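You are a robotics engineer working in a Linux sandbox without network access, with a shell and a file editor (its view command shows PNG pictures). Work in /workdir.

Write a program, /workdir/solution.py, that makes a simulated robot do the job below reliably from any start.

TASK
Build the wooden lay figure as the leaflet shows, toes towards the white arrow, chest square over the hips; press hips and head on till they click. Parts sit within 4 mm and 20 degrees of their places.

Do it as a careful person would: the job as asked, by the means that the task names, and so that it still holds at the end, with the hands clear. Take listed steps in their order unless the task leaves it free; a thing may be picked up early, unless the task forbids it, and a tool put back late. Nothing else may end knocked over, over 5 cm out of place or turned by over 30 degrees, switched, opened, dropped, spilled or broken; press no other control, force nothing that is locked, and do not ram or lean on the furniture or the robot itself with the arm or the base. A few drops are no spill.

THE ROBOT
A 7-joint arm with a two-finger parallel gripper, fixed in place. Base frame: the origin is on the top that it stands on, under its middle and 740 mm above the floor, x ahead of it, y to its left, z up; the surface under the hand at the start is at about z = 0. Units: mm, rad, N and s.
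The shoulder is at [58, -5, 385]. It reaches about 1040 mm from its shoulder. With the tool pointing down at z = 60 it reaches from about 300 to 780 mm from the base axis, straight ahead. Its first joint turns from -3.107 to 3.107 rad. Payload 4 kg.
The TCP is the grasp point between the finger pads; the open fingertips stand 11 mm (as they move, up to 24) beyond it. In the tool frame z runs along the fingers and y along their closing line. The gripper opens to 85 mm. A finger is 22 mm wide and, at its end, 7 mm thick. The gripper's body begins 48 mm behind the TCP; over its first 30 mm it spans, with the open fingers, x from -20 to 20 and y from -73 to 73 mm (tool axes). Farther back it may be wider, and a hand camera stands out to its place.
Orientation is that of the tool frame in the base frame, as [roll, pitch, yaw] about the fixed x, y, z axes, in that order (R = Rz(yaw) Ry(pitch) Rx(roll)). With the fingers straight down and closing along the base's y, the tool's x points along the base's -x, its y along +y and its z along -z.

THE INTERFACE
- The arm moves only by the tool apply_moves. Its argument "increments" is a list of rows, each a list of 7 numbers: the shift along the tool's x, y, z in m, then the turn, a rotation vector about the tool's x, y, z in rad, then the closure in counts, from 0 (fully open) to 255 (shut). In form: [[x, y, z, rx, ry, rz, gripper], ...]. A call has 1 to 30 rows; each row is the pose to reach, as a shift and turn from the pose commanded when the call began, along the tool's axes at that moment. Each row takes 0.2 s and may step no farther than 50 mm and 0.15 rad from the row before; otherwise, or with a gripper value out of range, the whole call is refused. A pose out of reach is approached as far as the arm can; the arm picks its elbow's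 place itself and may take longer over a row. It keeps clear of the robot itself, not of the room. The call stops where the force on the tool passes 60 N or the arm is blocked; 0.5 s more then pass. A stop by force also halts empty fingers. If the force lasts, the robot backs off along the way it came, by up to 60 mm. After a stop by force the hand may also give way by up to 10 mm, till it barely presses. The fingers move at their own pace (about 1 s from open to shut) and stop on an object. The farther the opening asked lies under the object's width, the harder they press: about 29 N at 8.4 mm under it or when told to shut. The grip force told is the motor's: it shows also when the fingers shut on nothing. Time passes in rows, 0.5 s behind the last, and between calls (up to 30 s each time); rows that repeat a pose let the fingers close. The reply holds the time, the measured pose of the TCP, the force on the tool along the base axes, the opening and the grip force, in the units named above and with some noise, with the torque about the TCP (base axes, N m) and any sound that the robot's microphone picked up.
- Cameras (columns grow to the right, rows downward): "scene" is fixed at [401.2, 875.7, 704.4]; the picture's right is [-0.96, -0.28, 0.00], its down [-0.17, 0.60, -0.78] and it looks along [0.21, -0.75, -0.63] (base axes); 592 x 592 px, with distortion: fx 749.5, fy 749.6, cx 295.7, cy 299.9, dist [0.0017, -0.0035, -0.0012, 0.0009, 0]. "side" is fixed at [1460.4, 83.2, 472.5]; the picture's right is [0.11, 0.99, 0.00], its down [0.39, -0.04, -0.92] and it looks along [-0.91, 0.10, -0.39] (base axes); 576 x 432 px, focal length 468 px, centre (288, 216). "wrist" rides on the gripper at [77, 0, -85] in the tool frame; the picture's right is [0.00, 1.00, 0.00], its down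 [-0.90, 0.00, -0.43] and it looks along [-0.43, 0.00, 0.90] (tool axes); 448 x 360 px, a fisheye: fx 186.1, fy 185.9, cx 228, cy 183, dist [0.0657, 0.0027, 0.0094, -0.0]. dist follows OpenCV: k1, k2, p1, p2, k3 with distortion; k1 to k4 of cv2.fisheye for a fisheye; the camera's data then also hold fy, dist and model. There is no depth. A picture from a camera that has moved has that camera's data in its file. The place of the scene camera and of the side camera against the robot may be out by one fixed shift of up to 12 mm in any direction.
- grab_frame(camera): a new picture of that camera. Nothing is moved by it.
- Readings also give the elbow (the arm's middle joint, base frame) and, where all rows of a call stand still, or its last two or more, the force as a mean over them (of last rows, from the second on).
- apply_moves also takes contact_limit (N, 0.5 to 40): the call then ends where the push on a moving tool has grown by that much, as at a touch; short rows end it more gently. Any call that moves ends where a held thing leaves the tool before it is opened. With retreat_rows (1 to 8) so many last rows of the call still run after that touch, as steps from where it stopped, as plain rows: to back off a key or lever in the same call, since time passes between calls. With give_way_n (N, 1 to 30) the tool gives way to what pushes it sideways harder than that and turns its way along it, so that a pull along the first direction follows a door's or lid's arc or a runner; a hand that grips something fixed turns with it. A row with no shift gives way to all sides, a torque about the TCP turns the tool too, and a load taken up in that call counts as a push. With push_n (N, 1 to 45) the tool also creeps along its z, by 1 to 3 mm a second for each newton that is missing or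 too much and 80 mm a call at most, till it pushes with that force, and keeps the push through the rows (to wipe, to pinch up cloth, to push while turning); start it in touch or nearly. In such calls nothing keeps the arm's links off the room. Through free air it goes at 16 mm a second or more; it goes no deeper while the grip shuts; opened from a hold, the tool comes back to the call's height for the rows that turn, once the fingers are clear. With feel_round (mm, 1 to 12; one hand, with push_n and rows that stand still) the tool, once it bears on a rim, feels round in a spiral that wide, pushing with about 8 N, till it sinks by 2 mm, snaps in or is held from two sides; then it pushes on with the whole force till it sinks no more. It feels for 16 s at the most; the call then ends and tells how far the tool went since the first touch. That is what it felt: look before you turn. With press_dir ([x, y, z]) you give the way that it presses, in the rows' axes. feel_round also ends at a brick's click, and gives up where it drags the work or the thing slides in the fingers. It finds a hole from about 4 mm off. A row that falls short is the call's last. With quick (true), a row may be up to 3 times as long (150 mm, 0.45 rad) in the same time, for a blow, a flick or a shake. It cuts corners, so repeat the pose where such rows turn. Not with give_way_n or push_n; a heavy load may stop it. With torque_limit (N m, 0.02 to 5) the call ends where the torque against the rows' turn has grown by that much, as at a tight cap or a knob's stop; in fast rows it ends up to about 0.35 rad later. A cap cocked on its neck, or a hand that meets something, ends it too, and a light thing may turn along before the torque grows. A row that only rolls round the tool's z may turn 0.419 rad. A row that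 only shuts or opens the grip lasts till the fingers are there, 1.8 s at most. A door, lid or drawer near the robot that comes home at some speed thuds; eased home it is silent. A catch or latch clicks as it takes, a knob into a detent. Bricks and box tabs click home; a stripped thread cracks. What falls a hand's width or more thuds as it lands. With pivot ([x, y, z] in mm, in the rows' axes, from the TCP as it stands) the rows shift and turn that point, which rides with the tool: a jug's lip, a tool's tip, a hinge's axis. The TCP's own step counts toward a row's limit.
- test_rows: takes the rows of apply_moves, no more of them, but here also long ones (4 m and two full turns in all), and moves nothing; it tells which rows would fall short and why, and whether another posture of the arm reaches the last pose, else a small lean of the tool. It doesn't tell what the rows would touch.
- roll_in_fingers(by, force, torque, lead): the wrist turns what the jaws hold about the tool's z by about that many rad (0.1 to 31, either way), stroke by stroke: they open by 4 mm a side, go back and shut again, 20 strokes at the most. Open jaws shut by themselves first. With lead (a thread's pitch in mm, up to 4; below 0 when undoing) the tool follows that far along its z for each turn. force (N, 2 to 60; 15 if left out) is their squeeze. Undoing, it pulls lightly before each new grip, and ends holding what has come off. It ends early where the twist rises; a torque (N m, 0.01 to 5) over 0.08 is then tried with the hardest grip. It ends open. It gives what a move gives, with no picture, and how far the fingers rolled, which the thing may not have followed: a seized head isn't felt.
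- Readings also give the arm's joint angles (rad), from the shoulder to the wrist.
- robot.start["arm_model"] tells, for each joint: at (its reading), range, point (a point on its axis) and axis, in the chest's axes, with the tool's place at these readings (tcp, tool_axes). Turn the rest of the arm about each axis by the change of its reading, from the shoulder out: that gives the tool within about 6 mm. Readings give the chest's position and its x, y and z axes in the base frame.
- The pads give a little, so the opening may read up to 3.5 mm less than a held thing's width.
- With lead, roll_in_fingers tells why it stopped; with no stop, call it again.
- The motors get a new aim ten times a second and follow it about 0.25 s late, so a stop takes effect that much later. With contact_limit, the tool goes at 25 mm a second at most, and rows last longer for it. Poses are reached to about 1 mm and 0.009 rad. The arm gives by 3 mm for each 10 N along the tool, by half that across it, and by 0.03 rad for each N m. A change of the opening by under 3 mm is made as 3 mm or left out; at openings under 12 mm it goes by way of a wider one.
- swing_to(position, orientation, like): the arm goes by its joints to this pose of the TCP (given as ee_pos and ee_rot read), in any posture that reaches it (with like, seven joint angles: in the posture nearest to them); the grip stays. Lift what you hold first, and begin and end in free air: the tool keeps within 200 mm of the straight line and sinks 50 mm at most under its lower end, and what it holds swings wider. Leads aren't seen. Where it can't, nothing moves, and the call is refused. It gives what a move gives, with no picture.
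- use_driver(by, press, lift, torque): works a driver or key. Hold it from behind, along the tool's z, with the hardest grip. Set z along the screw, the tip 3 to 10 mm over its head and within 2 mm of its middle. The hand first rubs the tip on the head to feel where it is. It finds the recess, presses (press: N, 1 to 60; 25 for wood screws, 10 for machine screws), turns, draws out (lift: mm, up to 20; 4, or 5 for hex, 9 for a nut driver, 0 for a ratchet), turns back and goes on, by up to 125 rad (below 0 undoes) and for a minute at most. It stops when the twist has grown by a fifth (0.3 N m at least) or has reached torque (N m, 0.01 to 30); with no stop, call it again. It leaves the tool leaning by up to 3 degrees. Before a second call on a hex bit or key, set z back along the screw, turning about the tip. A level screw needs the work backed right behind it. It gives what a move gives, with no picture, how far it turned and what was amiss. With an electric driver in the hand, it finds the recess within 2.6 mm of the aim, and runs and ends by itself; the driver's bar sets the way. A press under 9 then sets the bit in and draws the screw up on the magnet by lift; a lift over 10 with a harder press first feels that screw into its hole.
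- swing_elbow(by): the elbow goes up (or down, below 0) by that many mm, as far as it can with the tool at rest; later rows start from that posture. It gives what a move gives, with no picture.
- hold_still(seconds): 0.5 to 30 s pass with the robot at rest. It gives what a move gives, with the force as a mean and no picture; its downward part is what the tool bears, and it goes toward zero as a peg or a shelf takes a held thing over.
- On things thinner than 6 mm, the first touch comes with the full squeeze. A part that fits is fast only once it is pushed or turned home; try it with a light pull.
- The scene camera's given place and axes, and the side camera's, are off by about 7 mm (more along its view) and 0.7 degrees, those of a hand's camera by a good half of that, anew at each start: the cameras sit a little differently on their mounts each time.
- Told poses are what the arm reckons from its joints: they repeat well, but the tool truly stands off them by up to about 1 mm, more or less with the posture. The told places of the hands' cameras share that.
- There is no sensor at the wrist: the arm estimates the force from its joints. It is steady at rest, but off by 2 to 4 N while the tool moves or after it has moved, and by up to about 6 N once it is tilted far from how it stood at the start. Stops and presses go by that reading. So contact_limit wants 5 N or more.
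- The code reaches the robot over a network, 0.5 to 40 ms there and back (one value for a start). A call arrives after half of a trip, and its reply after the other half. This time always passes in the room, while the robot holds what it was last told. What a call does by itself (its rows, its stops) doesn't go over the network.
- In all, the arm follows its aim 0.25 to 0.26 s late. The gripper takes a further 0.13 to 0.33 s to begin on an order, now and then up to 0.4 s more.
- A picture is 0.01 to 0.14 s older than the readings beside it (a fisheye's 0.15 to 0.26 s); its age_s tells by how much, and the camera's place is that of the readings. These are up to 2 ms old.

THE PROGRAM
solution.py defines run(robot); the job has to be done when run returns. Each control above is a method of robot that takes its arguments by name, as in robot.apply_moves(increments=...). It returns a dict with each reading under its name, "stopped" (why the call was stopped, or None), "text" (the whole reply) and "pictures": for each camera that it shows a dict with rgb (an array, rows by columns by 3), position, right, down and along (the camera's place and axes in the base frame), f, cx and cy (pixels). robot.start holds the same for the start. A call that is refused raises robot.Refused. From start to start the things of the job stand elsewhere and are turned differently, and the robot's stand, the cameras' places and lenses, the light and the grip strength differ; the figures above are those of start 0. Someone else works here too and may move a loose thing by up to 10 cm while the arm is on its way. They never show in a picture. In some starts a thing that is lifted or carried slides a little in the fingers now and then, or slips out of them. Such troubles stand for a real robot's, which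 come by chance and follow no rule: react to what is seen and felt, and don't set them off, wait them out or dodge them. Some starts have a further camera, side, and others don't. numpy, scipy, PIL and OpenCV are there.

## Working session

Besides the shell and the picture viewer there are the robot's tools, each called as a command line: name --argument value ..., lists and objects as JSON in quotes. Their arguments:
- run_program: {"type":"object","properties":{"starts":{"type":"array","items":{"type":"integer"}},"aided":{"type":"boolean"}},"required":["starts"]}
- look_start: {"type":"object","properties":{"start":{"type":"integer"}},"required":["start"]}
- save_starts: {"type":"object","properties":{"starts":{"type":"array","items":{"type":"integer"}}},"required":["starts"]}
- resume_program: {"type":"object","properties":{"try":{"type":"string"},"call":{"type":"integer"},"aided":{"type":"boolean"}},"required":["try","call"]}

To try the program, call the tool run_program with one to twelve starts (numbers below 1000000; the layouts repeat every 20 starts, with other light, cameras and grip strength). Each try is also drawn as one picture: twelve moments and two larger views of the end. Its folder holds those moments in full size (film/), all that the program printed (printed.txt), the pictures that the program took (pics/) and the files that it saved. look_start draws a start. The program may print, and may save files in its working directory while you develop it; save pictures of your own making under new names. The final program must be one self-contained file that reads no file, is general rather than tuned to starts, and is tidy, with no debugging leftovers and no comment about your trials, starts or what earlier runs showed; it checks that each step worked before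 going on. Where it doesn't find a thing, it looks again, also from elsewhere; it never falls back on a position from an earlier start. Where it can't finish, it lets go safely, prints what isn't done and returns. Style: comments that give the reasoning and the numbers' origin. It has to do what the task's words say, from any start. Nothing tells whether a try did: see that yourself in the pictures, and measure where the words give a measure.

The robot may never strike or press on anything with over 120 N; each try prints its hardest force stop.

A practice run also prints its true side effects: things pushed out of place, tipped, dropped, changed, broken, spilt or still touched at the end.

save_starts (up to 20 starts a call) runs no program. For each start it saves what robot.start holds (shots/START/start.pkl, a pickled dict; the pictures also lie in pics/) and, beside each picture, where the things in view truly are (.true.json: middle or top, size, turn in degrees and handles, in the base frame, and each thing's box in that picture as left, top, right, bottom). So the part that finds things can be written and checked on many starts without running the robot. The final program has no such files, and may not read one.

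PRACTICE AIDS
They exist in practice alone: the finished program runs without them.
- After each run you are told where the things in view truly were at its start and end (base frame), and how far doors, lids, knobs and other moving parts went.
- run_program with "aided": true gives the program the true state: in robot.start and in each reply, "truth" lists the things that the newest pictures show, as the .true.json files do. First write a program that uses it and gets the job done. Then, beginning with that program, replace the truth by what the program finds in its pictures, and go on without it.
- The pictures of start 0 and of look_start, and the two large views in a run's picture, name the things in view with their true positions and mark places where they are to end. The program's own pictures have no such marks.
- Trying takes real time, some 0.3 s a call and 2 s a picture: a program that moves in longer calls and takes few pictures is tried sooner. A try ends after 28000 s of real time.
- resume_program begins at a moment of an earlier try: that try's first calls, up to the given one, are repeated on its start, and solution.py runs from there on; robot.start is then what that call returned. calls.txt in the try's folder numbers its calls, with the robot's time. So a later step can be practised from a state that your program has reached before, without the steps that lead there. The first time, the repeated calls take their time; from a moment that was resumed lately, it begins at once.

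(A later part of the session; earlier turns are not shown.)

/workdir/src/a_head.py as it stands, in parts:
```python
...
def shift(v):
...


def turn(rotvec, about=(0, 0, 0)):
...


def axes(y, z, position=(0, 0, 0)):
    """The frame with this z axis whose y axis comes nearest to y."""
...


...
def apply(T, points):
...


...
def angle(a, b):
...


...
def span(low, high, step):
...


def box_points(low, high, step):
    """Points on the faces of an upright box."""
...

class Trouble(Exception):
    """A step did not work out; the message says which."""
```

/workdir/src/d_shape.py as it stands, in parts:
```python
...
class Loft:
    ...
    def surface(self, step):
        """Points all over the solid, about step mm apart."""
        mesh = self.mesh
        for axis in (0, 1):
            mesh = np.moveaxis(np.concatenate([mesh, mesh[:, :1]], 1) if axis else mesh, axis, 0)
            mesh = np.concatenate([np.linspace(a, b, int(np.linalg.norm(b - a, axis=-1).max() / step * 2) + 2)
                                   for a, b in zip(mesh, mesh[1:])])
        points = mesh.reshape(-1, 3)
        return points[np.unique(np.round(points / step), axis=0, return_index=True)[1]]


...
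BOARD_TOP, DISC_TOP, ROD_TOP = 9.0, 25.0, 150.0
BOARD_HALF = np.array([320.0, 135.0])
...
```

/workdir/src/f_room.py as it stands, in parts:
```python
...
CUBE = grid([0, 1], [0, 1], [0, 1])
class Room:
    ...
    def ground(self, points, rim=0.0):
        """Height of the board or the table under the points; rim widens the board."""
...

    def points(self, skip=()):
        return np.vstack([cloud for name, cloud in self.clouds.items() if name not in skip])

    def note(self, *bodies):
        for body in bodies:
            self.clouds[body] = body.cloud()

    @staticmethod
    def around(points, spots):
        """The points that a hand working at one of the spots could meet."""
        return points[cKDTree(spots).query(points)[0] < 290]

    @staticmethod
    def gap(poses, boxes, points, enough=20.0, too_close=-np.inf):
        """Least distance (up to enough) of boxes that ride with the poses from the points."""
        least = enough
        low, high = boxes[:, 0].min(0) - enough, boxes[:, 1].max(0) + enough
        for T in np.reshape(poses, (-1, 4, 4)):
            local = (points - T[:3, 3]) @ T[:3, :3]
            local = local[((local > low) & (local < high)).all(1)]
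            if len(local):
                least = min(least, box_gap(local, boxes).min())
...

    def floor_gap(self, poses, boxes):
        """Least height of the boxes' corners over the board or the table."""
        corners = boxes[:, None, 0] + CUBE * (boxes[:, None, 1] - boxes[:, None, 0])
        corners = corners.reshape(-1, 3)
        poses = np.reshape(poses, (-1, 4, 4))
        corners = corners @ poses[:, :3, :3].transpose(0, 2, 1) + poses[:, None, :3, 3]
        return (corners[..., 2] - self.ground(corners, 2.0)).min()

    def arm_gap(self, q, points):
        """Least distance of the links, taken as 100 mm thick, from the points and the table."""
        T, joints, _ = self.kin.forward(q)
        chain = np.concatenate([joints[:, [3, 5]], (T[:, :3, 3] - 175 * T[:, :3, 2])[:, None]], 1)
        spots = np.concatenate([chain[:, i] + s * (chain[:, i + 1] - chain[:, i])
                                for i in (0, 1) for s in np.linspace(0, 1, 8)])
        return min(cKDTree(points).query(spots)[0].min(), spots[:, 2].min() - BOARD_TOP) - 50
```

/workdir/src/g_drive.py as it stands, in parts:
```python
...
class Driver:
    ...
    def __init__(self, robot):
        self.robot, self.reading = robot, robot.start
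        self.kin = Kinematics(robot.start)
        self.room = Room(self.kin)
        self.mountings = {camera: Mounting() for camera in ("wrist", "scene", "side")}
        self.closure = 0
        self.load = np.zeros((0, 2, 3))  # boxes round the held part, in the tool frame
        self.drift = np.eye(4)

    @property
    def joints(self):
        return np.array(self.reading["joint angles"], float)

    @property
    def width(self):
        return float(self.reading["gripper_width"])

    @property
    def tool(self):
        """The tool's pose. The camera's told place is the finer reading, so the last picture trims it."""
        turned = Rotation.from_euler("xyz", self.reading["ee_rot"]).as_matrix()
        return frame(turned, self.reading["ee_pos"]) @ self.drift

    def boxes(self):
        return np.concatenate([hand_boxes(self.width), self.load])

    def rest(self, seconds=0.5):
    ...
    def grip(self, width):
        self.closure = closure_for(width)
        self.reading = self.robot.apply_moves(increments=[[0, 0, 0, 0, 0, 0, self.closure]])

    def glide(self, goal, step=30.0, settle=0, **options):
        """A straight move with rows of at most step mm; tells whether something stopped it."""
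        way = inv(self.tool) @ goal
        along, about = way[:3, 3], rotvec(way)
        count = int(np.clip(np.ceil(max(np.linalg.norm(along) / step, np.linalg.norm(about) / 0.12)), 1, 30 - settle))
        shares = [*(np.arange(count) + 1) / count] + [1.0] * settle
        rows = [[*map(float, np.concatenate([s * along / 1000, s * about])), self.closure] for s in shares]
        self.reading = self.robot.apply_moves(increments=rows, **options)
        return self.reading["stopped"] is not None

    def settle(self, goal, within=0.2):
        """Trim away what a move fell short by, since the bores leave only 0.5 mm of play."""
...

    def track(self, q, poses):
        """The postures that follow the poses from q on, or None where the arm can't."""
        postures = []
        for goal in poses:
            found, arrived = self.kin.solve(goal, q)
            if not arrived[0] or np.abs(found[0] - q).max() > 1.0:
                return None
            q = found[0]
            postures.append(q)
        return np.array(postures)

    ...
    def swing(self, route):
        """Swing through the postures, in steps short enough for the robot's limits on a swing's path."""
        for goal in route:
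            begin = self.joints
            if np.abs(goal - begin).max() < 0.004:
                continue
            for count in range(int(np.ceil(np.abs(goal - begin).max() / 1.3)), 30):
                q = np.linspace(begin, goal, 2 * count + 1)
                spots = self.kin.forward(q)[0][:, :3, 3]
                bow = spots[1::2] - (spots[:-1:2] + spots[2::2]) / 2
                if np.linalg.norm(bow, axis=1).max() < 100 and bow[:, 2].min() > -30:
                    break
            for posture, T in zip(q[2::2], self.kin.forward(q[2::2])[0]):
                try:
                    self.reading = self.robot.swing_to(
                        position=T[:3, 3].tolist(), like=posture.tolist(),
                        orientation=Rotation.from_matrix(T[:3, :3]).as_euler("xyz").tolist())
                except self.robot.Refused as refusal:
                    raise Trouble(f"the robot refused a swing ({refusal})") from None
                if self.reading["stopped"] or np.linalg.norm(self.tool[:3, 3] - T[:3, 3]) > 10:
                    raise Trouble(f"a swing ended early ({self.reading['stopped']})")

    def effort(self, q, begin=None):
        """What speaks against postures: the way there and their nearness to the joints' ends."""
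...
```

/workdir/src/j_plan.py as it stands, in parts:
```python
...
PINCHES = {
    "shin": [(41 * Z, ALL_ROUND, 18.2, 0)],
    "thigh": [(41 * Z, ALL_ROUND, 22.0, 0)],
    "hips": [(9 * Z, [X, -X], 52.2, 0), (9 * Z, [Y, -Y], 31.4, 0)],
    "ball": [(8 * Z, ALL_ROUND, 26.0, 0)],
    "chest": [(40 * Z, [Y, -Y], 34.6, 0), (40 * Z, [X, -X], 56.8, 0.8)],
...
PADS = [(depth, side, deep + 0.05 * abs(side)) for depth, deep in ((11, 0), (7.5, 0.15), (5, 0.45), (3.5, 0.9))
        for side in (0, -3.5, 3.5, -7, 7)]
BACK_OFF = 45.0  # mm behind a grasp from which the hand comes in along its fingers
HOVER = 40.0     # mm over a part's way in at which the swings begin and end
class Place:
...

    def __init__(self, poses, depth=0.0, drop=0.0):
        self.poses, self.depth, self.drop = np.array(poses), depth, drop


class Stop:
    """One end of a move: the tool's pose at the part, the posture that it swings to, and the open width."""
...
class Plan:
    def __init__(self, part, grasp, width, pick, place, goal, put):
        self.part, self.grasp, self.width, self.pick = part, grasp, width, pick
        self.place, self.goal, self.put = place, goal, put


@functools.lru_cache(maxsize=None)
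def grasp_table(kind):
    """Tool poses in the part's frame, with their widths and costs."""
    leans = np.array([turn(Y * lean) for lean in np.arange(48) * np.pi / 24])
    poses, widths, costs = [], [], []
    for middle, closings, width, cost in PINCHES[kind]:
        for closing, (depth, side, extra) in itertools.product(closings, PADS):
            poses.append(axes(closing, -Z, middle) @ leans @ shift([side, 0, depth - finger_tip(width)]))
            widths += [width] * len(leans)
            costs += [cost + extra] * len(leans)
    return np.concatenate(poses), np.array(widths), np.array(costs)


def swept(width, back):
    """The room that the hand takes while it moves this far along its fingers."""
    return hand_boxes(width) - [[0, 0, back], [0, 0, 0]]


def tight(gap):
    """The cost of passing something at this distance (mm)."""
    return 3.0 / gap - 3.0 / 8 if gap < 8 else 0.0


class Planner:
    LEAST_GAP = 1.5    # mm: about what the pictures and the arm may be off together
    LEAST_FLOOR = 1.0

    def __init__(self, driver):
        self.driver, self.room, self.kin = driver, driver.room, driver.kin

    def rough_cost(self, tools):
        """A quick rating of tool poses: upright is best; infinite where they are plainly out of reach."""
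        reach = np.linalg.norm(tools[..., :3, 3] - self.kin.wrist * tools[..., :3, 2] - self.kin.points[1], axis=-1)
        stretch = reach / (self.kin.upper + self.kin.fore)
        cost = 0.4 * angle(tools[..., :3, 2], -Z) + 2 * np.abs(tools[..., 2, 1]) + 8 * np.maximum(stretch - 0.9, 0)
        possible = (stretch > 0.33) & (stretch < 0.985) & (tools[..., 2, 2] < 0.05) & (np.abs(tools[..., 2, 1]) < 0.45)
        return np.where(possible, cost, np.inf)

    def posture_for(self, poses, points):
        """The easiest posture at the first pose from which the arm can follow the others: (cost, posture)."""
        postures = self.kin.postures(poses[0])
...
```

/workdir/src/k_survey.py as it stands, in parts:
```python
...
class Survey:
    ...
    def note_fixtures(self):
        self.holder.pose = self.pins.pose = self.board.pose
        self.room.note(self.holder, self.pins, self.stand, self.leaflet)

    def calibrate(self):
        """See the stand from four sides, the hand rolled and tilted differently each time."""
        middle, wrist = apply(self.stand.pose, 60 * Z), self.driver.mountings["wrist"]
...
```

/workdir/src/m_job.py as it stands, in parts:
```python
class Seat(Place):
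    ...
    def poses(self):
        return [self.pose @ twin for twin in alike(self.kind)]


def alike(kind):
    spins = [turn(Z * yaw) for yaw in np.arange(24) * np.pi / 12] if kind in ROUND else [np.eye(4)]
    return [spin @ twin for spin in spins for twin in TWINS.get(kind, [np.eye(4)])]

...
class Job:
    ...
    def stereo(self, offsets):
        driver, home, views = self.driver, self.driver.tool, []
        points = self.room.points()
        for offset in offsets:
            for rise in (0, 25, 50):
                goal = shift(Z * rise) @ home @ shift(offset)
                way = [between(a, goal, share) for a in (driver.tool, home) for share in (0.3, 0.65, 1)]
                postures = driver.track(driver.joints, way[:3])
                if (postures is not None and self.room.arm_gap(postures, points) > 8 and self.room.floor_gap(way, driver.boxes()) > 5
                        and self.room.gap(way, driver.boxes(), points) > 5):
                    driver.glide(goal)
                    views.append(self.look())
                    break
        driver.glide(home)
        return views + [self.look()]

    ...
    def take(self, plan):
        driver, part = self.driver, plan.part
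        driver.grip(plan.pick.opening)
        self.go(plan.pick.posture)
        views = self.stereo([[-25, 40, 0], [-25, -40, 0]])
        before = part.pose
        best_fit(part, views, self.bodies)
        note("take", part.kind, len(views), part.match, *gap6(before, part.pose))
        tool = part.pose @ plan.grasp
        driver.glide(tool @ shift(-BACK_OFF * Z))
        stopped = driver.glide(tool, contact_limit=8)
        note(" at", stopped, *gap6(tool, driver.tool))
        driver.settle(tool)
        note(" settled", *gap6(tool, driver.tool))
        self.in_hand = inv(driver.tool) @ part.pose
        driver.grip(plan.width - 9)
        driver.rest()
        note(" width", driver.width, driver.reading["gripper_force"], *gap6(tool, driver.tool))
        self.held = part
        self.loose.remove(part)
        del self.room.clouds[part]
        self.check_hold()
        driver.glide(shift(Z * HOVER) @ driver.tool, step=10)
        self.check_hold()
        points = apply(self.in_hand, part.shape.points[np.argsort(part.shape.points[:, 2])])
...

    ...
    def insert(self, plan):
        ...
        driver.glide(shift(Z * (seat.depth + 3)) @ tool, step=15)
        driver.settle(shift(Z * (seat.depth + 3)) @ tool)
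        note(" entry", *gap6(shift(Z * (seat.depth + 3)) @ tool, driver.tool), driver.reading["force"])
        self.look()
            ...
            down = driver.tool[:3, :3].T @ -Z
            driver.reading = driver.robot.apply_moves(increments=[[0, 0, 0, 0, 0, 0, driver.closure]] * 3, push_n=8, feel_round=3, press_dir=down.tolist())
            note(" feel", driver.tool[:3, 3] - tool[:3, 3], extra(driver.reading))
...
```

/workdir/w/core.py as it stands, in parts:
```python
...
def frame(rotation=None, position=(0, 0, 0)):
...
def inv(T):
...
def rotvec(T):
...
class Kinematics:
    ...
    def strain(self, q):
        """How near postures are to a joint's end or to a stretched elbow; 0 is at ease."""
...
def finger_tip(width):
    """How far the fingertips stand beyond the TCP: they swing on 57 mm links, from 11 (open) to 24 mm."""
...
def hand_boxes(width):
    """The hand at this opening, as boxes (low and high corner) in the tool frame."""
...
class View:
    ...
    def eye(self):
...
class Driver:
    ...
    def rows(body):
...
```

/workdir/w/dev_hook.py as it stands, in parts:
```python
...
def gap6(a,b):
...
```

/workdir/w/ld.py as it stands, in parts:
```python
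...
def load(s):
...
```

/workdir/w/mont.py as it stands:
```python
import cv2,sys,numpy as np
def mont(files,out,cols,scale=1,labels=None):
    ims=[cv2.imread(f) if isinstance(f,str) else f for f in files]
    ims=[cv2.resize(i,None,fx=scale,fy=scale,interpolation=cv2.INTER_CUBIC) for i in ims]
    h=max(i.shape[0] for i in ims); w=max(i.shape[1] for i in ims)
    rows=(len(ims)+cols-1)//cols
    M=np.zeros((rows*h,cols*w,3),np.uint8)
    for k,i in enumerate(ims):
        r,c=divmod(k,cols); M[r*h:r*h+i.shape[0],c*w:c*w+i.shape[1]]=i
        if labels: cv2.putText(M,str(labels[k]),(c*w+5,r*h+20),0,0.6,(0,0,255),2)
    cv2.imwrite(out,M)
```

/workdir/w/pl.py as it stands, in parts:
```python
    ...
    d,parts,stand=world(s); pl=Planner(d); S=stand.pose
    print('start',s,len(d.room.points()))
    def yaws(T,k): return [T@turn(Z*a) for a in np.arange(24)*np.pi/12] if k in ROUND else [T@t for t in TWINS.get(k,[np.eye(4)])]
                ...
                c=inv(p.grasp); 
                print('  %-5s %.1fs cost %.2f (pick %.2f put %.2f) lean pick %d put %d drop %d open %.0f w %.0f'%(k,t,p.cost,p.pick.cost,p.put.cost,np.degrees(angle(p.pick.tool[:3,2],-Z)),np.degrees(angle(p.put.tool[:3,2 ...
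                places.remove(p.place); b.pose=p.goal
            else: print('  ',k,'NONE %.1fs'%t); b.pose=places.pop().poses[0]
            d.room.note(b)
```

run_program --starts '[39]' --aided true

```text
start 39: the program ran to its end; ended at 83 s after 110 calls; force stops 0; side effects: none; picture: runs/008_start39/film.png
truly, at the start (base frame, mm): figure shin middle [753.0, 72.0, 40.0], turned 57.0 degrees; figure thigh middle [698.0, -60.0, 37.0], turned 28.0 degrees; figure shin middle [566.0, -73.0, 40.0], turned -68.0 degrees; figure thigh middle [604.0, 293.0, 28.0], turned 104.0 degrees; figure waist ball middle [739.0, -37.0, 17.0], turned 124.0 degrees; figure chest middle [689.0, 126.0, 34.0], turned -150.0 degrees; figure arm middle [476.0, 374.0, 15.0], turned 15.0 degrees; figure arm middle [543.0, 370.0, 6.0], turned -142.0 degrees; figure hips middle [735.0, -195.0, 14.0], turned -130.0 degrees; figure head middle [391.0, 368.0, 21.0], turned 41.0 degrees; figure stand middle [562.0, 96.0, 80.0], turned 135.0 degrees; lay figure board middle [576.0, 110.0, 55.0], turned 135.0 degrees; lay figure leaflet middle [382.0, -139.0, 133.0], turned 142.0 degrees
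truly, at the end (base frame, mm): figure shin middle [753.0, 72.0, 40.0], turned 57.0 degrees; figure thigh middle [698.0, -60.0, 37.0], turned 28.0 degrees; figure shin middle [566.0, -73.0, 40.0], turned -68.0 degrees; figure thigh middle [604.0, 293.0, 28.0], turned 104.0 degrees; figure waist ball middle [739.0, -37.0, 17.0], turned 124.0 degrees; figure chest middle [689.0, 126.0, 34.0], turned -150.0 degrees; figure arm middle [476.0, 374.0, 15.0], turned 15.0 degrees; figure arm middle [543.0, 370.0, 6.0], turned -142.0 degrees; figure hips middle [735.0, -195.0, 14.0], turned -130.0 degrees; figure head middle [391.0, 368.0, 21.0], turned 41.0 degrees; lay figure leaflet middle [382.0, -139.0, 133.0], turned 142.0 degrees; yellow t-shirt middle [789.0, -344.0, 32.0], its own corners (two of the hem, then the upper outer ends) [[718.0, -294.0, 2.0], [786.0, -335.0, 1.0], [753.0, -447.0, 1.0], [801.0, -251.0, 1.0]], the middle of its top edge [833.0, -427.0, 2.0], 20% lying open
```

```bash
cd /workdir/w; python3 - <<'E'
exec(open('lg.py').read())
import glob
o=pickle.load(open(sorted(glob.glob('../runs/*/o.pkl'))[-1],'rb'))
np.set_printoptions(precision=1,linewidth=250)
for k,v in o.items():
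    T=[frame(Rotation.from_euler('xyz',a[3:6]).as_matrix(),a[:3]) for a in v]
    d=np.array([np.r_[(inv(T[0])@t)[:3,3],1000*rotvec(inv(T[0])@t)] for t in T])
    print(k); print(d.T[:3]); print(d.T[3:].round().astype(int))
E
```

```text
x
[[ 0.   0.   0.   1.   1.1  1.1  1.5  1.4  1.4  2.2  2.2  2.2  2.3  3.1  3.1  3.1  3.   3.1  3.1  3.1  3.1  3.1  2.3  2.3  2.2]
 [ 0.  -0.  -0.   0.1  0.1  0.1 -0.2 -0.3 -0.3  0.3  0.3  0.3  0.2 -0.1 -0.1 -0.1 -0.2 -0.1 -0.1 -0.1 -0.1 -0.1  0.2  0.2  0.2]
 [ 0.   0.1  0.1  0.2  0.4  0.3  0.1  0.3  0.3  0.4  0.7  0.7  0.7  0.4  0.5  0.5  0.5  0.5  0.5  0.5  0.5  0.5  0.6  0.6  0.5]]
[[ 0  0  0  0  0  0  0  0  0  0  0  0  0  0  0  0  0  0  0  0  0  0  0  0  0]
 [ 0  0  0 -2  0  0 -2  0  0 -2  0  0  0  0  0  0  0  0  0  0  0  0  0  0  0]
 [ 0  0  0  0  0  0  0  0  0  0  0  0  0  0  0  0  0  0  0  0  0  0  0  0  0]]
z
[[ 0.   0.   0.   0.   0.   0.2  0.3  0.3  0.3  0.3 -0.4 -0.3 -0.3  0.   0.  -0.  -0.  -0.  -0.   0.  -0.   0.1 -0.1 -0.1 -0.1]
 [ 0.   0.   0.   0.  -0.  -0.4 -0.3 -0.3 -0.3 -0.3 -0.1 -0.1 -0.1 -0.5 -0.5 -0.5 -0.5 -0.5 -0.5 -0.5 -0.5 -0.3 -0.3 -0.3 -0.3]
 [ 0.   0.   0.   0.   0.1  1.1  1.1  1.1  1.1  1.1  1.9  1.7  1.7  2.9  2.9  2.8  2.8  2.8  2.8  2.9  2.8  1.7  1.6  1.7  1.7]]
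[[0 0 0 0 0 0 0 0 0 0 0 0 0 0 0 0 0 0 0 0 0 0 0 0 0]
 [0 0 0 0 0 0 0 0 0 0 0 0 0 0 0 0 0 0 0 0 0 0 0 0 0]
 [0 0 0 0 0 0 0 0 0 0 0 0 0 0 0 0 0 0 0 0 0 0 0 0 0]]
ry
[[ 0.   0.   0.   0.   0.  -0.1  0.   0.  -0.1 -0.1 -0.1 -0.2 -0.2 -0.2 -0.2 -0.2 -0.2 -0.2 -0.2 -0.2 -0.2 -0.2 -0.2 -0.1 -0.1]
 [ 0.   0.   0.   0.   0.   0.1  0.   0.   0.1  0.4 -0.   0.   0.1  0.   0.   0.   0.   0.   0.   0.   0.   0.   0.  -0.  -0. ]
 [ 0.   0.   0.   0.   0.   0.   0.   0.   0.  -0.1 -0.4 -0.4 -0.4 -0.3 -0.4 -0.4 -0.4 -0.4 -0.4 -0.4 -0.4 -0.4 -0.3 -0.4 -0.3]]
[[ 0  0  0  0  0  4  4  4  4  0  0  0  3  3  3  3  3  3  3  3  3  3  0  0  0]
 [ 0  0  0  0  0  6  6  6  6 16 14 14 22 22 22 22 22 22 22 22 22 22 14 14 14]
 [ 0  0  0  0  0  1  1  1  1  2  2  2  3  3  3  3  3  3  3  3  3  3  2  2  2]]
rz
[[ 0.   0.   0.  -0.   0.   0.1  0.1  0.1  0.1  0.   0.1  0.1  0.1  0.1  0.2  0.2  0.3  0.2  0.2  0.2  0.3  0.3  0.3  0.2  0.3]
 [ 0.   0.   0.   0.1  0.1  0.1  0.1  0.1  0.1  0.   0.1  0.1  0.1  0.2  0.3  0.3  0.4  0.3  0.3  0.2  0.3  0.3  0.3  0.2  0.3]
 [ 0.   0.   0.   0.1 -0.1  0.   0.   0.   0.1  0.   0.   0.   0.   0.1  0.   0.   0.1  0.   0.   0.   0.1  0.1  0.1  0.   0.1]]
[[ 0  0  0  2  2  2  2  2  3  3  3  3  3  0  0  0  1  1  1  0  0  0  0 -2 -2]
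 [ 0  0  0 -1 -1 -1 -1 -1 -3 -2 -2 -2 -2 -2 -2 -2 -4 -4 -4 -3 -3 -3 -3 -1 -1]
 [ 0  0  0  9  9  9  9  9 18 18 18 18 18 25 25 25 32 32 32 24 24 24 24 16 16]]
back
[[ 0.   9.8 -0.4 10.3 -0.1  9.6  0.2  9.4 -0.6]
 [ 0.   4.6 -0.1  4.4  0.1  5.   0.   4.3  0. ]
 [ 0.  -6.8 -0.4 -6.6  0.2 -6.7 -0.3 -7.4 -0.3]]
[[ 0 20  3 22  2 22  2 22  3]
 [ 0  2  3 -5  4 -5  5 -5  2]
 [ 0 -4 -4  2 -2  3 -3  2 -3]]
```

```bash
cd /workdir; python3 - <<'E'
s=open('/workdir/src/g_drive.py').read()
old=s[s.index("    def glide(self"):s.index("    def track(self")]
new='''    def move(self, rows, **options):
        """Run rows of (shift in mm, turn); tells whether something stopped them."""
        self.reading = self.robot.apply_moves(
            increments=[[*map(float, row[:3] / 1000), *map(float, row[3:]), self.closure] for row in rows], **options)
        stopped = self.reading["stopped"] is not None
        self.aim = self.aim @ frame(turn(rows[-1][3:])[:3, :3], rows[-1][:3])
        # Rows count from the commanded pose, which the arm follows in steps of 1 mm and 0.009 rad.
        # Keeping track of it saves adding that error twice; after a stop it is no longer known.
        miss = inv(self.aim) @ self.told
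        if stopped or "push_n" in options or np.linalg.norm(miss[:3, 3]) > 2.5 or np.linalg.norm(rotvec(miss)) > 0.025:
            self.aim = self.told
        return stopped

    def glide(self, goal, step=30.0, **options):
        """A straight move with rows of at most step mm; tells whether something stopped it."""
        way = inv(self.aim @ self.drift) @ goal
        way = np.concatenate([way[:3, 3], rotvec(way)])
        count = int(np.clip(np.ceil(max(np.linalg.norm(way[:3]) / step, np.linalg.norm(way[3:]) / 0.12)), 1, 30))
        return self.move(np.outer(np.arange(1, count + 1) / count, way), **options)

'''
s=s.replace(old,new)
old=s[s.index("    @property\n    def tool(self)"):s.index("    def boxes(self)")]
new='''    @property
    def told(self):
        return frame(Rotation.from_euler("xyz", self.reading["ee_rot"]).as_matrix(), self.reading["ee_pos"])

    @property
    def tool(self):
        """The tool's pose. The camera's told place is the finer reading, so the last picture trims it."""
        return self.told @ self.drift

'''
s=s.replace(old,new)
s=s.replace('''        self.drift = np.eye(4)
        self.drift = inv(self.tool) @ view.tool
''','''        self.drift = inv(self.told) @ view.tool
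''')
s=s.replace('''        self.drift = np.eye(4)

''','''        self.aim, self.drift = self.told, np.eye(4)

''')
s=s.replace('''        self.reading = self.robot.apply_moves(increments=[[0, 0, 0, 0, 0, 0, self.closure]])
''','''        self.move(np.zeros((1, 6)))
''')
s=s.replace('''                if self.reading["stopped"] or np.linalg.norm(self.tool[:3, 3] - T[:3, 3]) > 10:
''','''                self.aim = T
                if self.reading["stopped"] or np.linalg.norm(self.tool[:3, 3] - T[:3, 3]) > 10:
                    self.aim = self.told
''')
open('/workdir/src/g_drive.py','w').write(s)

s=open('/workdir/src/a_head.py').read()
s=s.replace('''class Trouble(''','''def thin(points, step):
    """One of the points from each cube of this size."""
    return points[np.unique(np.round(points / step) @ [1, 4096, 4096 ** 2], return_index=True)[1]]


class Trouble(''')
open('/workdir/src/a_head.py','w').write(s)
s=open('/workdir/src/d_shape.py').read()
s=s.replace('''        points = mesh.reshape(-1, 3)
        return points[np.unique(np.round(points / step), axis=0, return_index=True)[1]]
''','''        return thin(mesh.reshape(-1, 3), step)
''')
open('/workdir/src/d_shape.py','w').write(s)

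s=open('/workdir/src/f_room.py').read()
old=s[s.index("    @staticmethod\n    def around"):s.index("    @staticmethod\n    def gap")]
new='''    @staticmethod
    def around(points, spots):
        """The points that a hand working at one of the spots could meet; far ones are thinned out."""
        distance = cKDTree(spots).query(points)[0]
        return np.vstack([points[distance < 70], thin(points[(distance >= 70) & (distance < 290)], 5.0)])

'''
s=s.replace(old,new)
old=s[s.index("    def floor_gap"):s.index("    def arm_gap")]
new='''    def floor_gaps(self, poses, boxes):
        """For each pose, the least height of the boxes' corners over the board or the table."""
        corners = (boxes[:, None, 0] + CUBE * (boxes[:, None, 1] - boxes[:, None, 0])).reshape(-1, 3)
        poses = np.reshape(poses, (-1, 4, 4))
        corners = corners @ poses[:, :3, :3].transpose(0, 2, 1) + poses[:, None, :3, 3]
        return (corners[..., 2] - self.ground(corners, 1.0)).min(1)

    def floor_gap(self, poses, boxes):
        return self.floor_gaps(poses, boxes).min()

'''
s=s.replace(old,new)
s=s.replace('''        return min(cKDTree(points).query(spots)[0].min(), spots[:, 2].min() - BOARD_TOP) - 50''','''        tall = points[points[:, 2] > spots[:, 2].min() - 100]
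        return min(cKDTree(tall).query(spots)[0].min() if len(tall) else 100, spots[:, 2].min() - BOARD_TOP) - 50''')
open('/workdir/src/f_room.py','w').write(s)

s=open('/workdir/src/k_survey.py').read()
s=s.replace('''        self.room.note(self.holder, self.pins, self.stand, self.leaflet)
''','''        self.room.note(self.holder, self.pins, self.stand, self.leaflet)
        rim = box_points([*-BOARD_HALF, BOARD_TOP], [*BOARD_HALF, BOARD_TOP], 3)
        self.room.clouds["rim"] = apply(self.board.pose, rim[np.isclose(np.abs(rim[:, :2]), BOARD_HALF).any(1)])
''')
open('/workdir/src/k_survey.py','w').write(s)

s=open('/workdir/src/j_plan.py').read()
old=s[s.index("@functools.lru_cache(maxsize=None)\ndef grasp_table"):]
new='''@functools.lru_cache(maxsize=None)
def grasp_table(kind):
    """Tool poses in the part's frame, with their widths and costs: a row for each way in, a column for each pad."""
    pinches = [(axes(closing, -Z, middle) @ turn(Y * lean), width, cost) for middle, closings, width, cost in PINCHES[kind]
               for closing in closings for lean in np.arange(48) * np.pi / 24]
    poses = np.array([[pose @ shift([side, 0, depth - finger_tip(width)]) for depth, side, _ in PADS]
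                      for pose, width, _ in pinches])
    widths, costs = np.array([pinch[1:] for pinch in pinches]).T
    return poses, widths, costs[:, None] + np.array(PADS)[:, 2]


def swept(width, back):
    """The room that the hand takes while it moves this far along its fingers."""
    return hand_boxes(width) - [[0, 0, back], [0, 0, 0]]


def tight(gap):
    """The cost of passing something at this distance; 1.5 mm is what pictures and arm may be off together."""
    return np.where(gap > 1.5, 3 / np.clip(gap, 1.5, 6) - 0.5, np.inf)


class Planner:
    def __init__(self, driver):
        self.driver, self.room, self.kin = driver, driver.room, driver.kin

    def rough_cost(self, tools):
        """A quick rating of tool poses: upright is best; infinite where they are plainly out of reach."""
        reach = np.linalg.norm(tools[..., :3, 3] - self.kin.wrist * tools[..., :3, 2] - self.kin.points[1], axis=-1)
        stretch = reach / (self.kin.upper + self.kin.fore)
        cost = 0.35 * angle(tools[..., :3, 2], -Z) ** 2 + 2 * np.abs(tools[..., 2, 1]) + 8 * np.maximum(stretch - 0.9, 0)
        possible = (stretch > 0.3) & (stretch < 0.985) & (tools[..., 2, 2] < 0.05) & (np.abs(tools[..., 2, 1]) < 0.45)
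        return np.where(possible, cost, np.inf)

    def floor_cost(self, tools, width):
        return 0.4 * tight(self.room.floor_gaps(tools, hand_boxes(width)) + 0.4)

    def stop(self, cost, tool, opening, way, points):
        """The stop with the easiest posture from which the arm can follow this way, or None."""
        postures = self.kin.postures(way[0])
        for q in postures[np.argsort(self.driver.effort(postures))][:4]:
            followed = self.driver.track(q, way)
            if followed is not None and self.room.arm_gap(followed, points) > 12:
                return Stop(cost + 2 * self.kin.strain(followed).max() + 0.25 * abs(q[2]), tool, q, opening)
        return None

    def room_to_take(self, tool, width, lift, own, near):
        """(cost, opening) for coming in over a part (own, its points) and lifting it."""
        best = (np.inf, None)
        for spare in (6.0, 4.0, 2.5):
            boxes = swept(width + 2 * spare, BACK_OFF)
            if best[0] > tight(spare + 1):
                gap = min(self.room.gap(tool, boxes, own, 6) + 1, self.room.gap(tool, boxes, near, 6),
                          3 * self.room.floor_gap(tool, boxes))
                best = min(best, (tight(gap), width + 2 * spare), key=lambda choice: choice[0])
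        rising = [shift(Z * height) @ tool for height in span(0, lift, 10)]
        return best if best[1] and self.room.gap(rising, hand_boxes(width), near, 2, 1.5) > 1.5 else (np.inf, None)

    def room_to_put(self, tool, width, place, own, near):
        """(cost, drop) for bringing a part down to its place and letting go of it."""
        best, boxes = (np.inf, None), swept(width + 7, BACK_OFF)
        for drop in np.arange(0, place.drop + 0.1, 2.0):
            raised = shift(Z * drop) @ tool
            if best[0] > 0.08 * drop:
                cost = 0.08 * drop + tight(self.room.gap(raised, boxes, near, 6)) + self.floor_cost(raised, width)[0]
                if (cost < best[0] and self.room.gap(raised, boxes, own, 2) > 0.5 and self.room.gap(
                        [shift(Z * height) @ tool for height in span(drop, place.depth + HOVER, 10)],
                        hand_boxes(width), near, 2, 1.5) > 1.5):
                    best = (cost, drop)
        return best

    def plan(self, part, places, lift=HOVER, patience=400):
        """The cheapest way found to bring the part to one of the places in one grasp, or None."""
        grasps, widths, costs = grasp_table(part.kind)
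        goals = [(place, goal, extra) for place in places for goal, extra in zip(place.poses, place.costs)]
        poses, extras = np.array([goal[1] for goal in goals]), np.array([goal[2] for goal in goals])
        # First the ways in that the arm reaches at both ends; then the pads that stay off the table.
        second = extras + self.rough_cost(poses @ grasps[:, None, 0])
        first = costs + self.rough_cost(part.pose @ grasps[:, 0])[:, None]
        first[~np.isfinite(second.min(1))] = np.inf
        for i in np.flatnonzero(np.isfinite(first[:, 0])):
            first[i] += self.floor_cost(part.pose @ grasps[i], widths[i])
        # Pads of one way in tend to fail together, so its later pads wait till other ways were tried.
        bound = first + second.min(1)[:, None]
        order = np.argsort(bound + 0.12 * np.argsort(np.argsort(first, 1), 1), None)
        points = self.room.points([part])
        own = thin(part.shape.points, 3.0)
        near_pick, near_put = self.room.around(points, [part.middle]), self.room.around(points, poses[:, :3, 3])
        best, puts, hopeless = None, {}, set()
        for i, pad in zip(*np.unravel_index(order[np.isfinite(bound.flat[order])], bound.shape)):
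            limit = best.cost - 0.05 if best else np.inf
            if bound[i, pad] >= limit or i in hopeless:
                continue
            patience -= 1
            if patience < 0:
                break
            grasp, width, pick = grasps[i, pad], widths[i], None
            tool = part.pose @ grasp
            cost, opening = self.room_to_take(tool, width, lift, apply(part.pose, own), near_pick)
            for j in np.argsort(second[i])[:12]:
                if first[i, pad] + second[i, j] + (pick.cost if pick else cost) >= limit:
                    break
                place, goal, _ = goals[j]
                key = np.round(goal @ grasp + 1e-4, 2).tobytes()  # turned parts give the same poses many times over
                if key not in puts and (i, j) not in hopeless:
                    room, drop = self.room_to_put(goal @ grasp, width, place, apply(goal, own), near_put)
                    puts[key] = None
                    if first[i, pad] + second[i, j] + cost + room < limit:
                        low, high = (shift(Z * height) @ goal @ grasp for height in (drop, place.depth + HOVER))
                        puts[key] = self.stop(room, low, width + 7, [high, low, low @ shift(-BACK_OFF * Z)], points)
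                        hopeless |= set() if puts[key] else {(i, j)}
                if not puts.get(key):
                    continue
                pick = pick or self.stop(cost, tool, opening, [tool @ shift(-BACK_OFF * Z), tool, shift(Z * lift) @ tool], points)
                if not pick:
                    hopeless.add(i)
                    break
                total = first[i, pad] + second[i, j] + pick.cost + puts[key].cost
                if total < limit:
                    best, limit = Plan(total, part, grasp, width, pick, place, goal, puts[key]), total - 0.05
                    patience = min(patience, 60)
        return best


'''
s=s.replace(old,new)
s=s.replace('''    def __init__(self, part, grasp, width, pick, place, goal, put):
        self.part, self.grasp, self.width, self.pick = part, grasp, width, pick
''','''    def __init__(self, cost, part, grasp, width, pick, place, goal, put):
        self.cost, self.part, self.grasp, self.width, self.pick = cost, part, grasp, width, pick
''')
s=s.replace('''    def __init__(self, poses, depth=0.0, drop=0.0):
        self.poses, self.depth, self.drop = np.array(poses), depth, drop
''','''    def __init__(self, poses, depth=0.0, drop=0.0, costs=None):
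        self.poses, self.depth, self.drop = np.array(poses), depth, drop
        self.costs = np.zeros(len(poses)) if costs is None else costs
''')
open('/workdir/src/j_plan.py','w').write(s)
s=open('/workdir/src/m_job.py').read()
s=s.replace('''        return [self.pose @ twin for twin in alike(self.kind)]
''','''        return [self.pose @ twin for twin in alike(self.kind)]

    @property
    def costs(self):
        return np.zeros(len(alike(self.kind)))
''')
s=s.replace('''        driver.settle(tool)
        note(" settled", *gap6(tool, driver.tool))
''','')
s=s.replace('''        driver.settle(shift(Z * (seat.depth + 3)) @ tool)
''','')
s=s.replace('''            driver.reading = driver.robot.apply_moves(increments=[[0, 0, 0, 0, 0, 0, driver.closure]] * 3, push_n=8''','''            driver.move(np.zeros((3, 6)), push_n=8''')
s=s.replace('''        driver, home, views = self.driver, self.driver.tool, []''','''        driver, home, views = self.driver, self.driver.aim @ self.driver.drift, []''')
open('/workdir/src/m_job.py','w').write(s)
E
sh w/bld.sh; cd w; sed -i "s/print('  %-5s %.1fs cost %.2f (pick %.2f put %.2f) lean pick %d put %d drop %d open %.0f w %.0f'%(k,t,p.cost,p.pick.cost,p.put.cost,/print(' %s %.1fs c%.1f (%.1f %.1f) L%d,%d d%d o%.0f-%.0f;'%(k,t,p.cost,p.pick.cost,p.put.cost,/; s/,(inv(S)@p.put.tool)\[:3,2\].round(2))/,end='')/; s/else: print('  ',k,'NONE %.1fs'%t)/else: print(' ',k,'NONE %.1fs;'%t,end='')/; s/print('start',s,len(d.room.points()))/print('\\\\nstart',s)/" pl.py; (python3 pl.py 0 1 24 27 > o1.txt &  python3 pl.py 30 22 39 32 >o2.txt; wait); cat o1.txt o2.txt
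```

```text
start 0
 shin 1.0s c0.3 (0.0 0.2) L22,22 d0 o30-18;  shin NONE 1.9s; thigh 0.3s c0.0 (0.0 0.0) L0,0 d0 o34-22; thigh 0.1s c0.0 (0.0 0.0) L7,7 d0 o34-22;  hips NONE 0.0s; ball 0.5s c0.8 (0.0 0.2) L0,0 d2 o38-26; chest 0.1s c0.0 (0.0 0.0) L0,0 d0 o47-35; arm 1.2s c4.7 (0.2 2.9) L13,74 d10 o39-27; arm 1.3s c3.6 (0.2 1.5) L51,37 d12 o39-27; head 0.2s c0.9 (0.0 0.0) L46,52 d0 o40-28;
start 1
 shin 1.2s c0.2 (0.0 0.0) L29,29 d0 o30-18; shin 0.9s c0.6 (0.0 0.4) L29,30 d0 o30-18; thigh 0.5s c0.4 (0.0 0.3) L0,0 d0 o34-22; thigh 0.4s c0.2 (0.0 0.1) L23,22 d0 o34-22;  hips NONE 0.5s; ball 0.7s c0.8 (0.0 0.3) L0,0 d2 o38-26; chest 0.2s c0.2 (0.1 0.0) L15,14 d0 o47-35;  arm NONE 0.0s; arm 0.8s c4.3 (0.4 1.5) L13,75 d10 o39-27;  head NONE 0.2s;
start 24
 shin 0.8s c0.3 (0.0 0.1) L29,30 d0 o30-18;  shin NONE 0.7s; thigh 0.7s c0.3 (0.1 0.1) L8,7 d0 o34-22; thigh 0.4s c0.3 (0.0 0.1) L21,22 d0 o34-22; hips 0.6s c1.7 (0.1 0.7) L45,52 d0 o64-52; ball 1.1s c1.3 (0.0 0.2) L28,29 d0 o38-26; chest 0.2s c0.2 (0.0 0.1) L14,14 d0 o47-35;  arm NONE 0.1s; arm 0.4s c5.8 (0.3 2.8) L25,67 d12 o39-27; head 0.1s c0.8 (0.0 0.0) L26,59 d0 o40-28;
start 27
 shin 1.1s c0.4 (0.1 0.2) L23,22 d0 o30-18; shin 1.0s c0.6 (0.0 0.5) L23,22 d2 o30-18; thigh 0.4s c0.5 (0.0 0.5) L6,7 d0 o34-22;  thigh NONE 10.8s;  hips NONE 0.0s; ball 0.7s c1.2 (0.0 0.4) L1,0 d4 o38-26; chest 0.0s c0.0 (0.0 0.0) L0,0 d0 o47-35;  arm NONE 1.1s;  arm NONE 0.0s; head 0.7s c1.5 (0.1 0.0) L24,52 d0 o40-28;
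start 30
 shin 0.9s c0.3 (0.0 0.1) L30,29 d0 o30-18;  shin NONE 0.0s; thigh 0.3s c0.0 (0.0 0.0) L0,0 d0 o34-22; thigh 0.1s c0.1 (0.0 0.0) L22,22 d0 o34-22; hips 0.1s c0.8 (0.0 0.1) L38,60 d0 o64-52; ball 0.8s c0.7 (0.0 0.2) L5,7 d2 o38-26; chest 0.1s c0.0 (0.0 0.0) L0,0 d0 o47-35;  arm NONE 0.6s;  arm NONE 0.0s;  head NONE 0.3s;
start 22
 shin 1.0s c0.3 (0.0 0.1) L29,29 d0 o30-18; shin 1.0s c0.6 (0.0 0.5) L22,22 d2 o30-18;  thigh NONE 0.8s; thigh 1.4s c0.8 (0.1 0.2) L45,44 d0 o34-22;  hips NONE 0.8s; ball 0.3s c0.7 (0.0 0.1) L1,29 d0 o38-26; chest 0.0s c0.0 (0.0 0.0) L7,7 d0 o47-35;  arm NONE 0.2s;  arm NONE 0.0s;  head NONE 0.4s;
start 39
 shin 0.6s c0.3 (0.0 0.2) L22,22 d0 o30-18; shin 0.9s c0.3 (0.0 0.1) L29,30 d0 o30-18; thigh 0.1s c0.0 (0.0 0.0) L0,0 d0 o34-22; thigh 0.1s c0.0 (0.0 0.0) L1,0 d0 o34-22; hips 0.7s c2.0 (0.2 0.5) L47,45 d0 o64-52; ball 1.2s c1.1 (0.0 0.4) L6,7 d4 o38-26; chest 0.0s c0.0 (0.0 0.0) L0,0 d0 o47-35; arm 1.4s c5.0 (0.2 3.0) L13,75 d10 o39-27;  arm NONE 0.1s; head 0.2s c0.7 (0.0 0.0) L11,67 d0 o40-28;
start 32
 shin 0.7s c0.5 (0.1 0.1) L29,30 d0 o30-18;  shin NONE 0.0s; thigh 0.4s c0.1 (0.0 0.1) L0,0 d0 o34-22; thigh 0.7s c0.2 (0.0 0.0) L30,29 d0 o34-22;  hips NONE 0.4s; ball 1.2s c1.4 (0.1 0.4) L5,7 d4 o38-26; chest 0.0s c0.0 (0.0 0.0) L0,0 d0 o47-35; arm 0.5s c6.8 (1.3 2.7) L28,59 d12 o35-27;  arm NONE 0.9s; head 0.1s c0.8 (0.0 0.0) L12,67 d0 o40-28;
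```

```bash
cd /workdir; ls; ls w src; wc -l src/*; cat w/bld.sh
```

```text
pics
runs
shots
solution.py
src
start0
w
src:
a_head.py
b_kin.py
d_shape.py
e_view.py
f_room.py
g_drive.py
h_find.py
i_parts.py
j_plan.py
k_survey.py
m_job.py

w:
a.png
b.png
ba0.py
bld.sh
cal14.pkl
core.py
det.py
dev_hook.py
exp1.py
exp2.py
explore2.py
explore3.py
geo.py
ld.py
lg.py
m0.png
m1.png
m2.png
m3.png
mont.py
o1.txt
o2.txt
parts0.pkl
parts1.pkl
parts22.pkl
parts24.pkl
parts27.pkl
parts30.pkl
parts32.pkl
parts39.pkl
pl.py
rect.py
shapes1.pkl
shp.py
shp1.py
tr.py
viz.py
   95 src/a_head.py
  110 src/b_kin.py
  168 src/d_shape.py
  271 src/e_view.py
   72 src/f_room.py
  173 src/g_drive.py
  103 src/h_find.py
  191 src/i_parts.py
  169 src/j_plan.py
   78 src/k_survey.py
  182 src/m_job.py
 1612 total
cd /workdir; cat src/[a-z]_*.py > w/core.py
```

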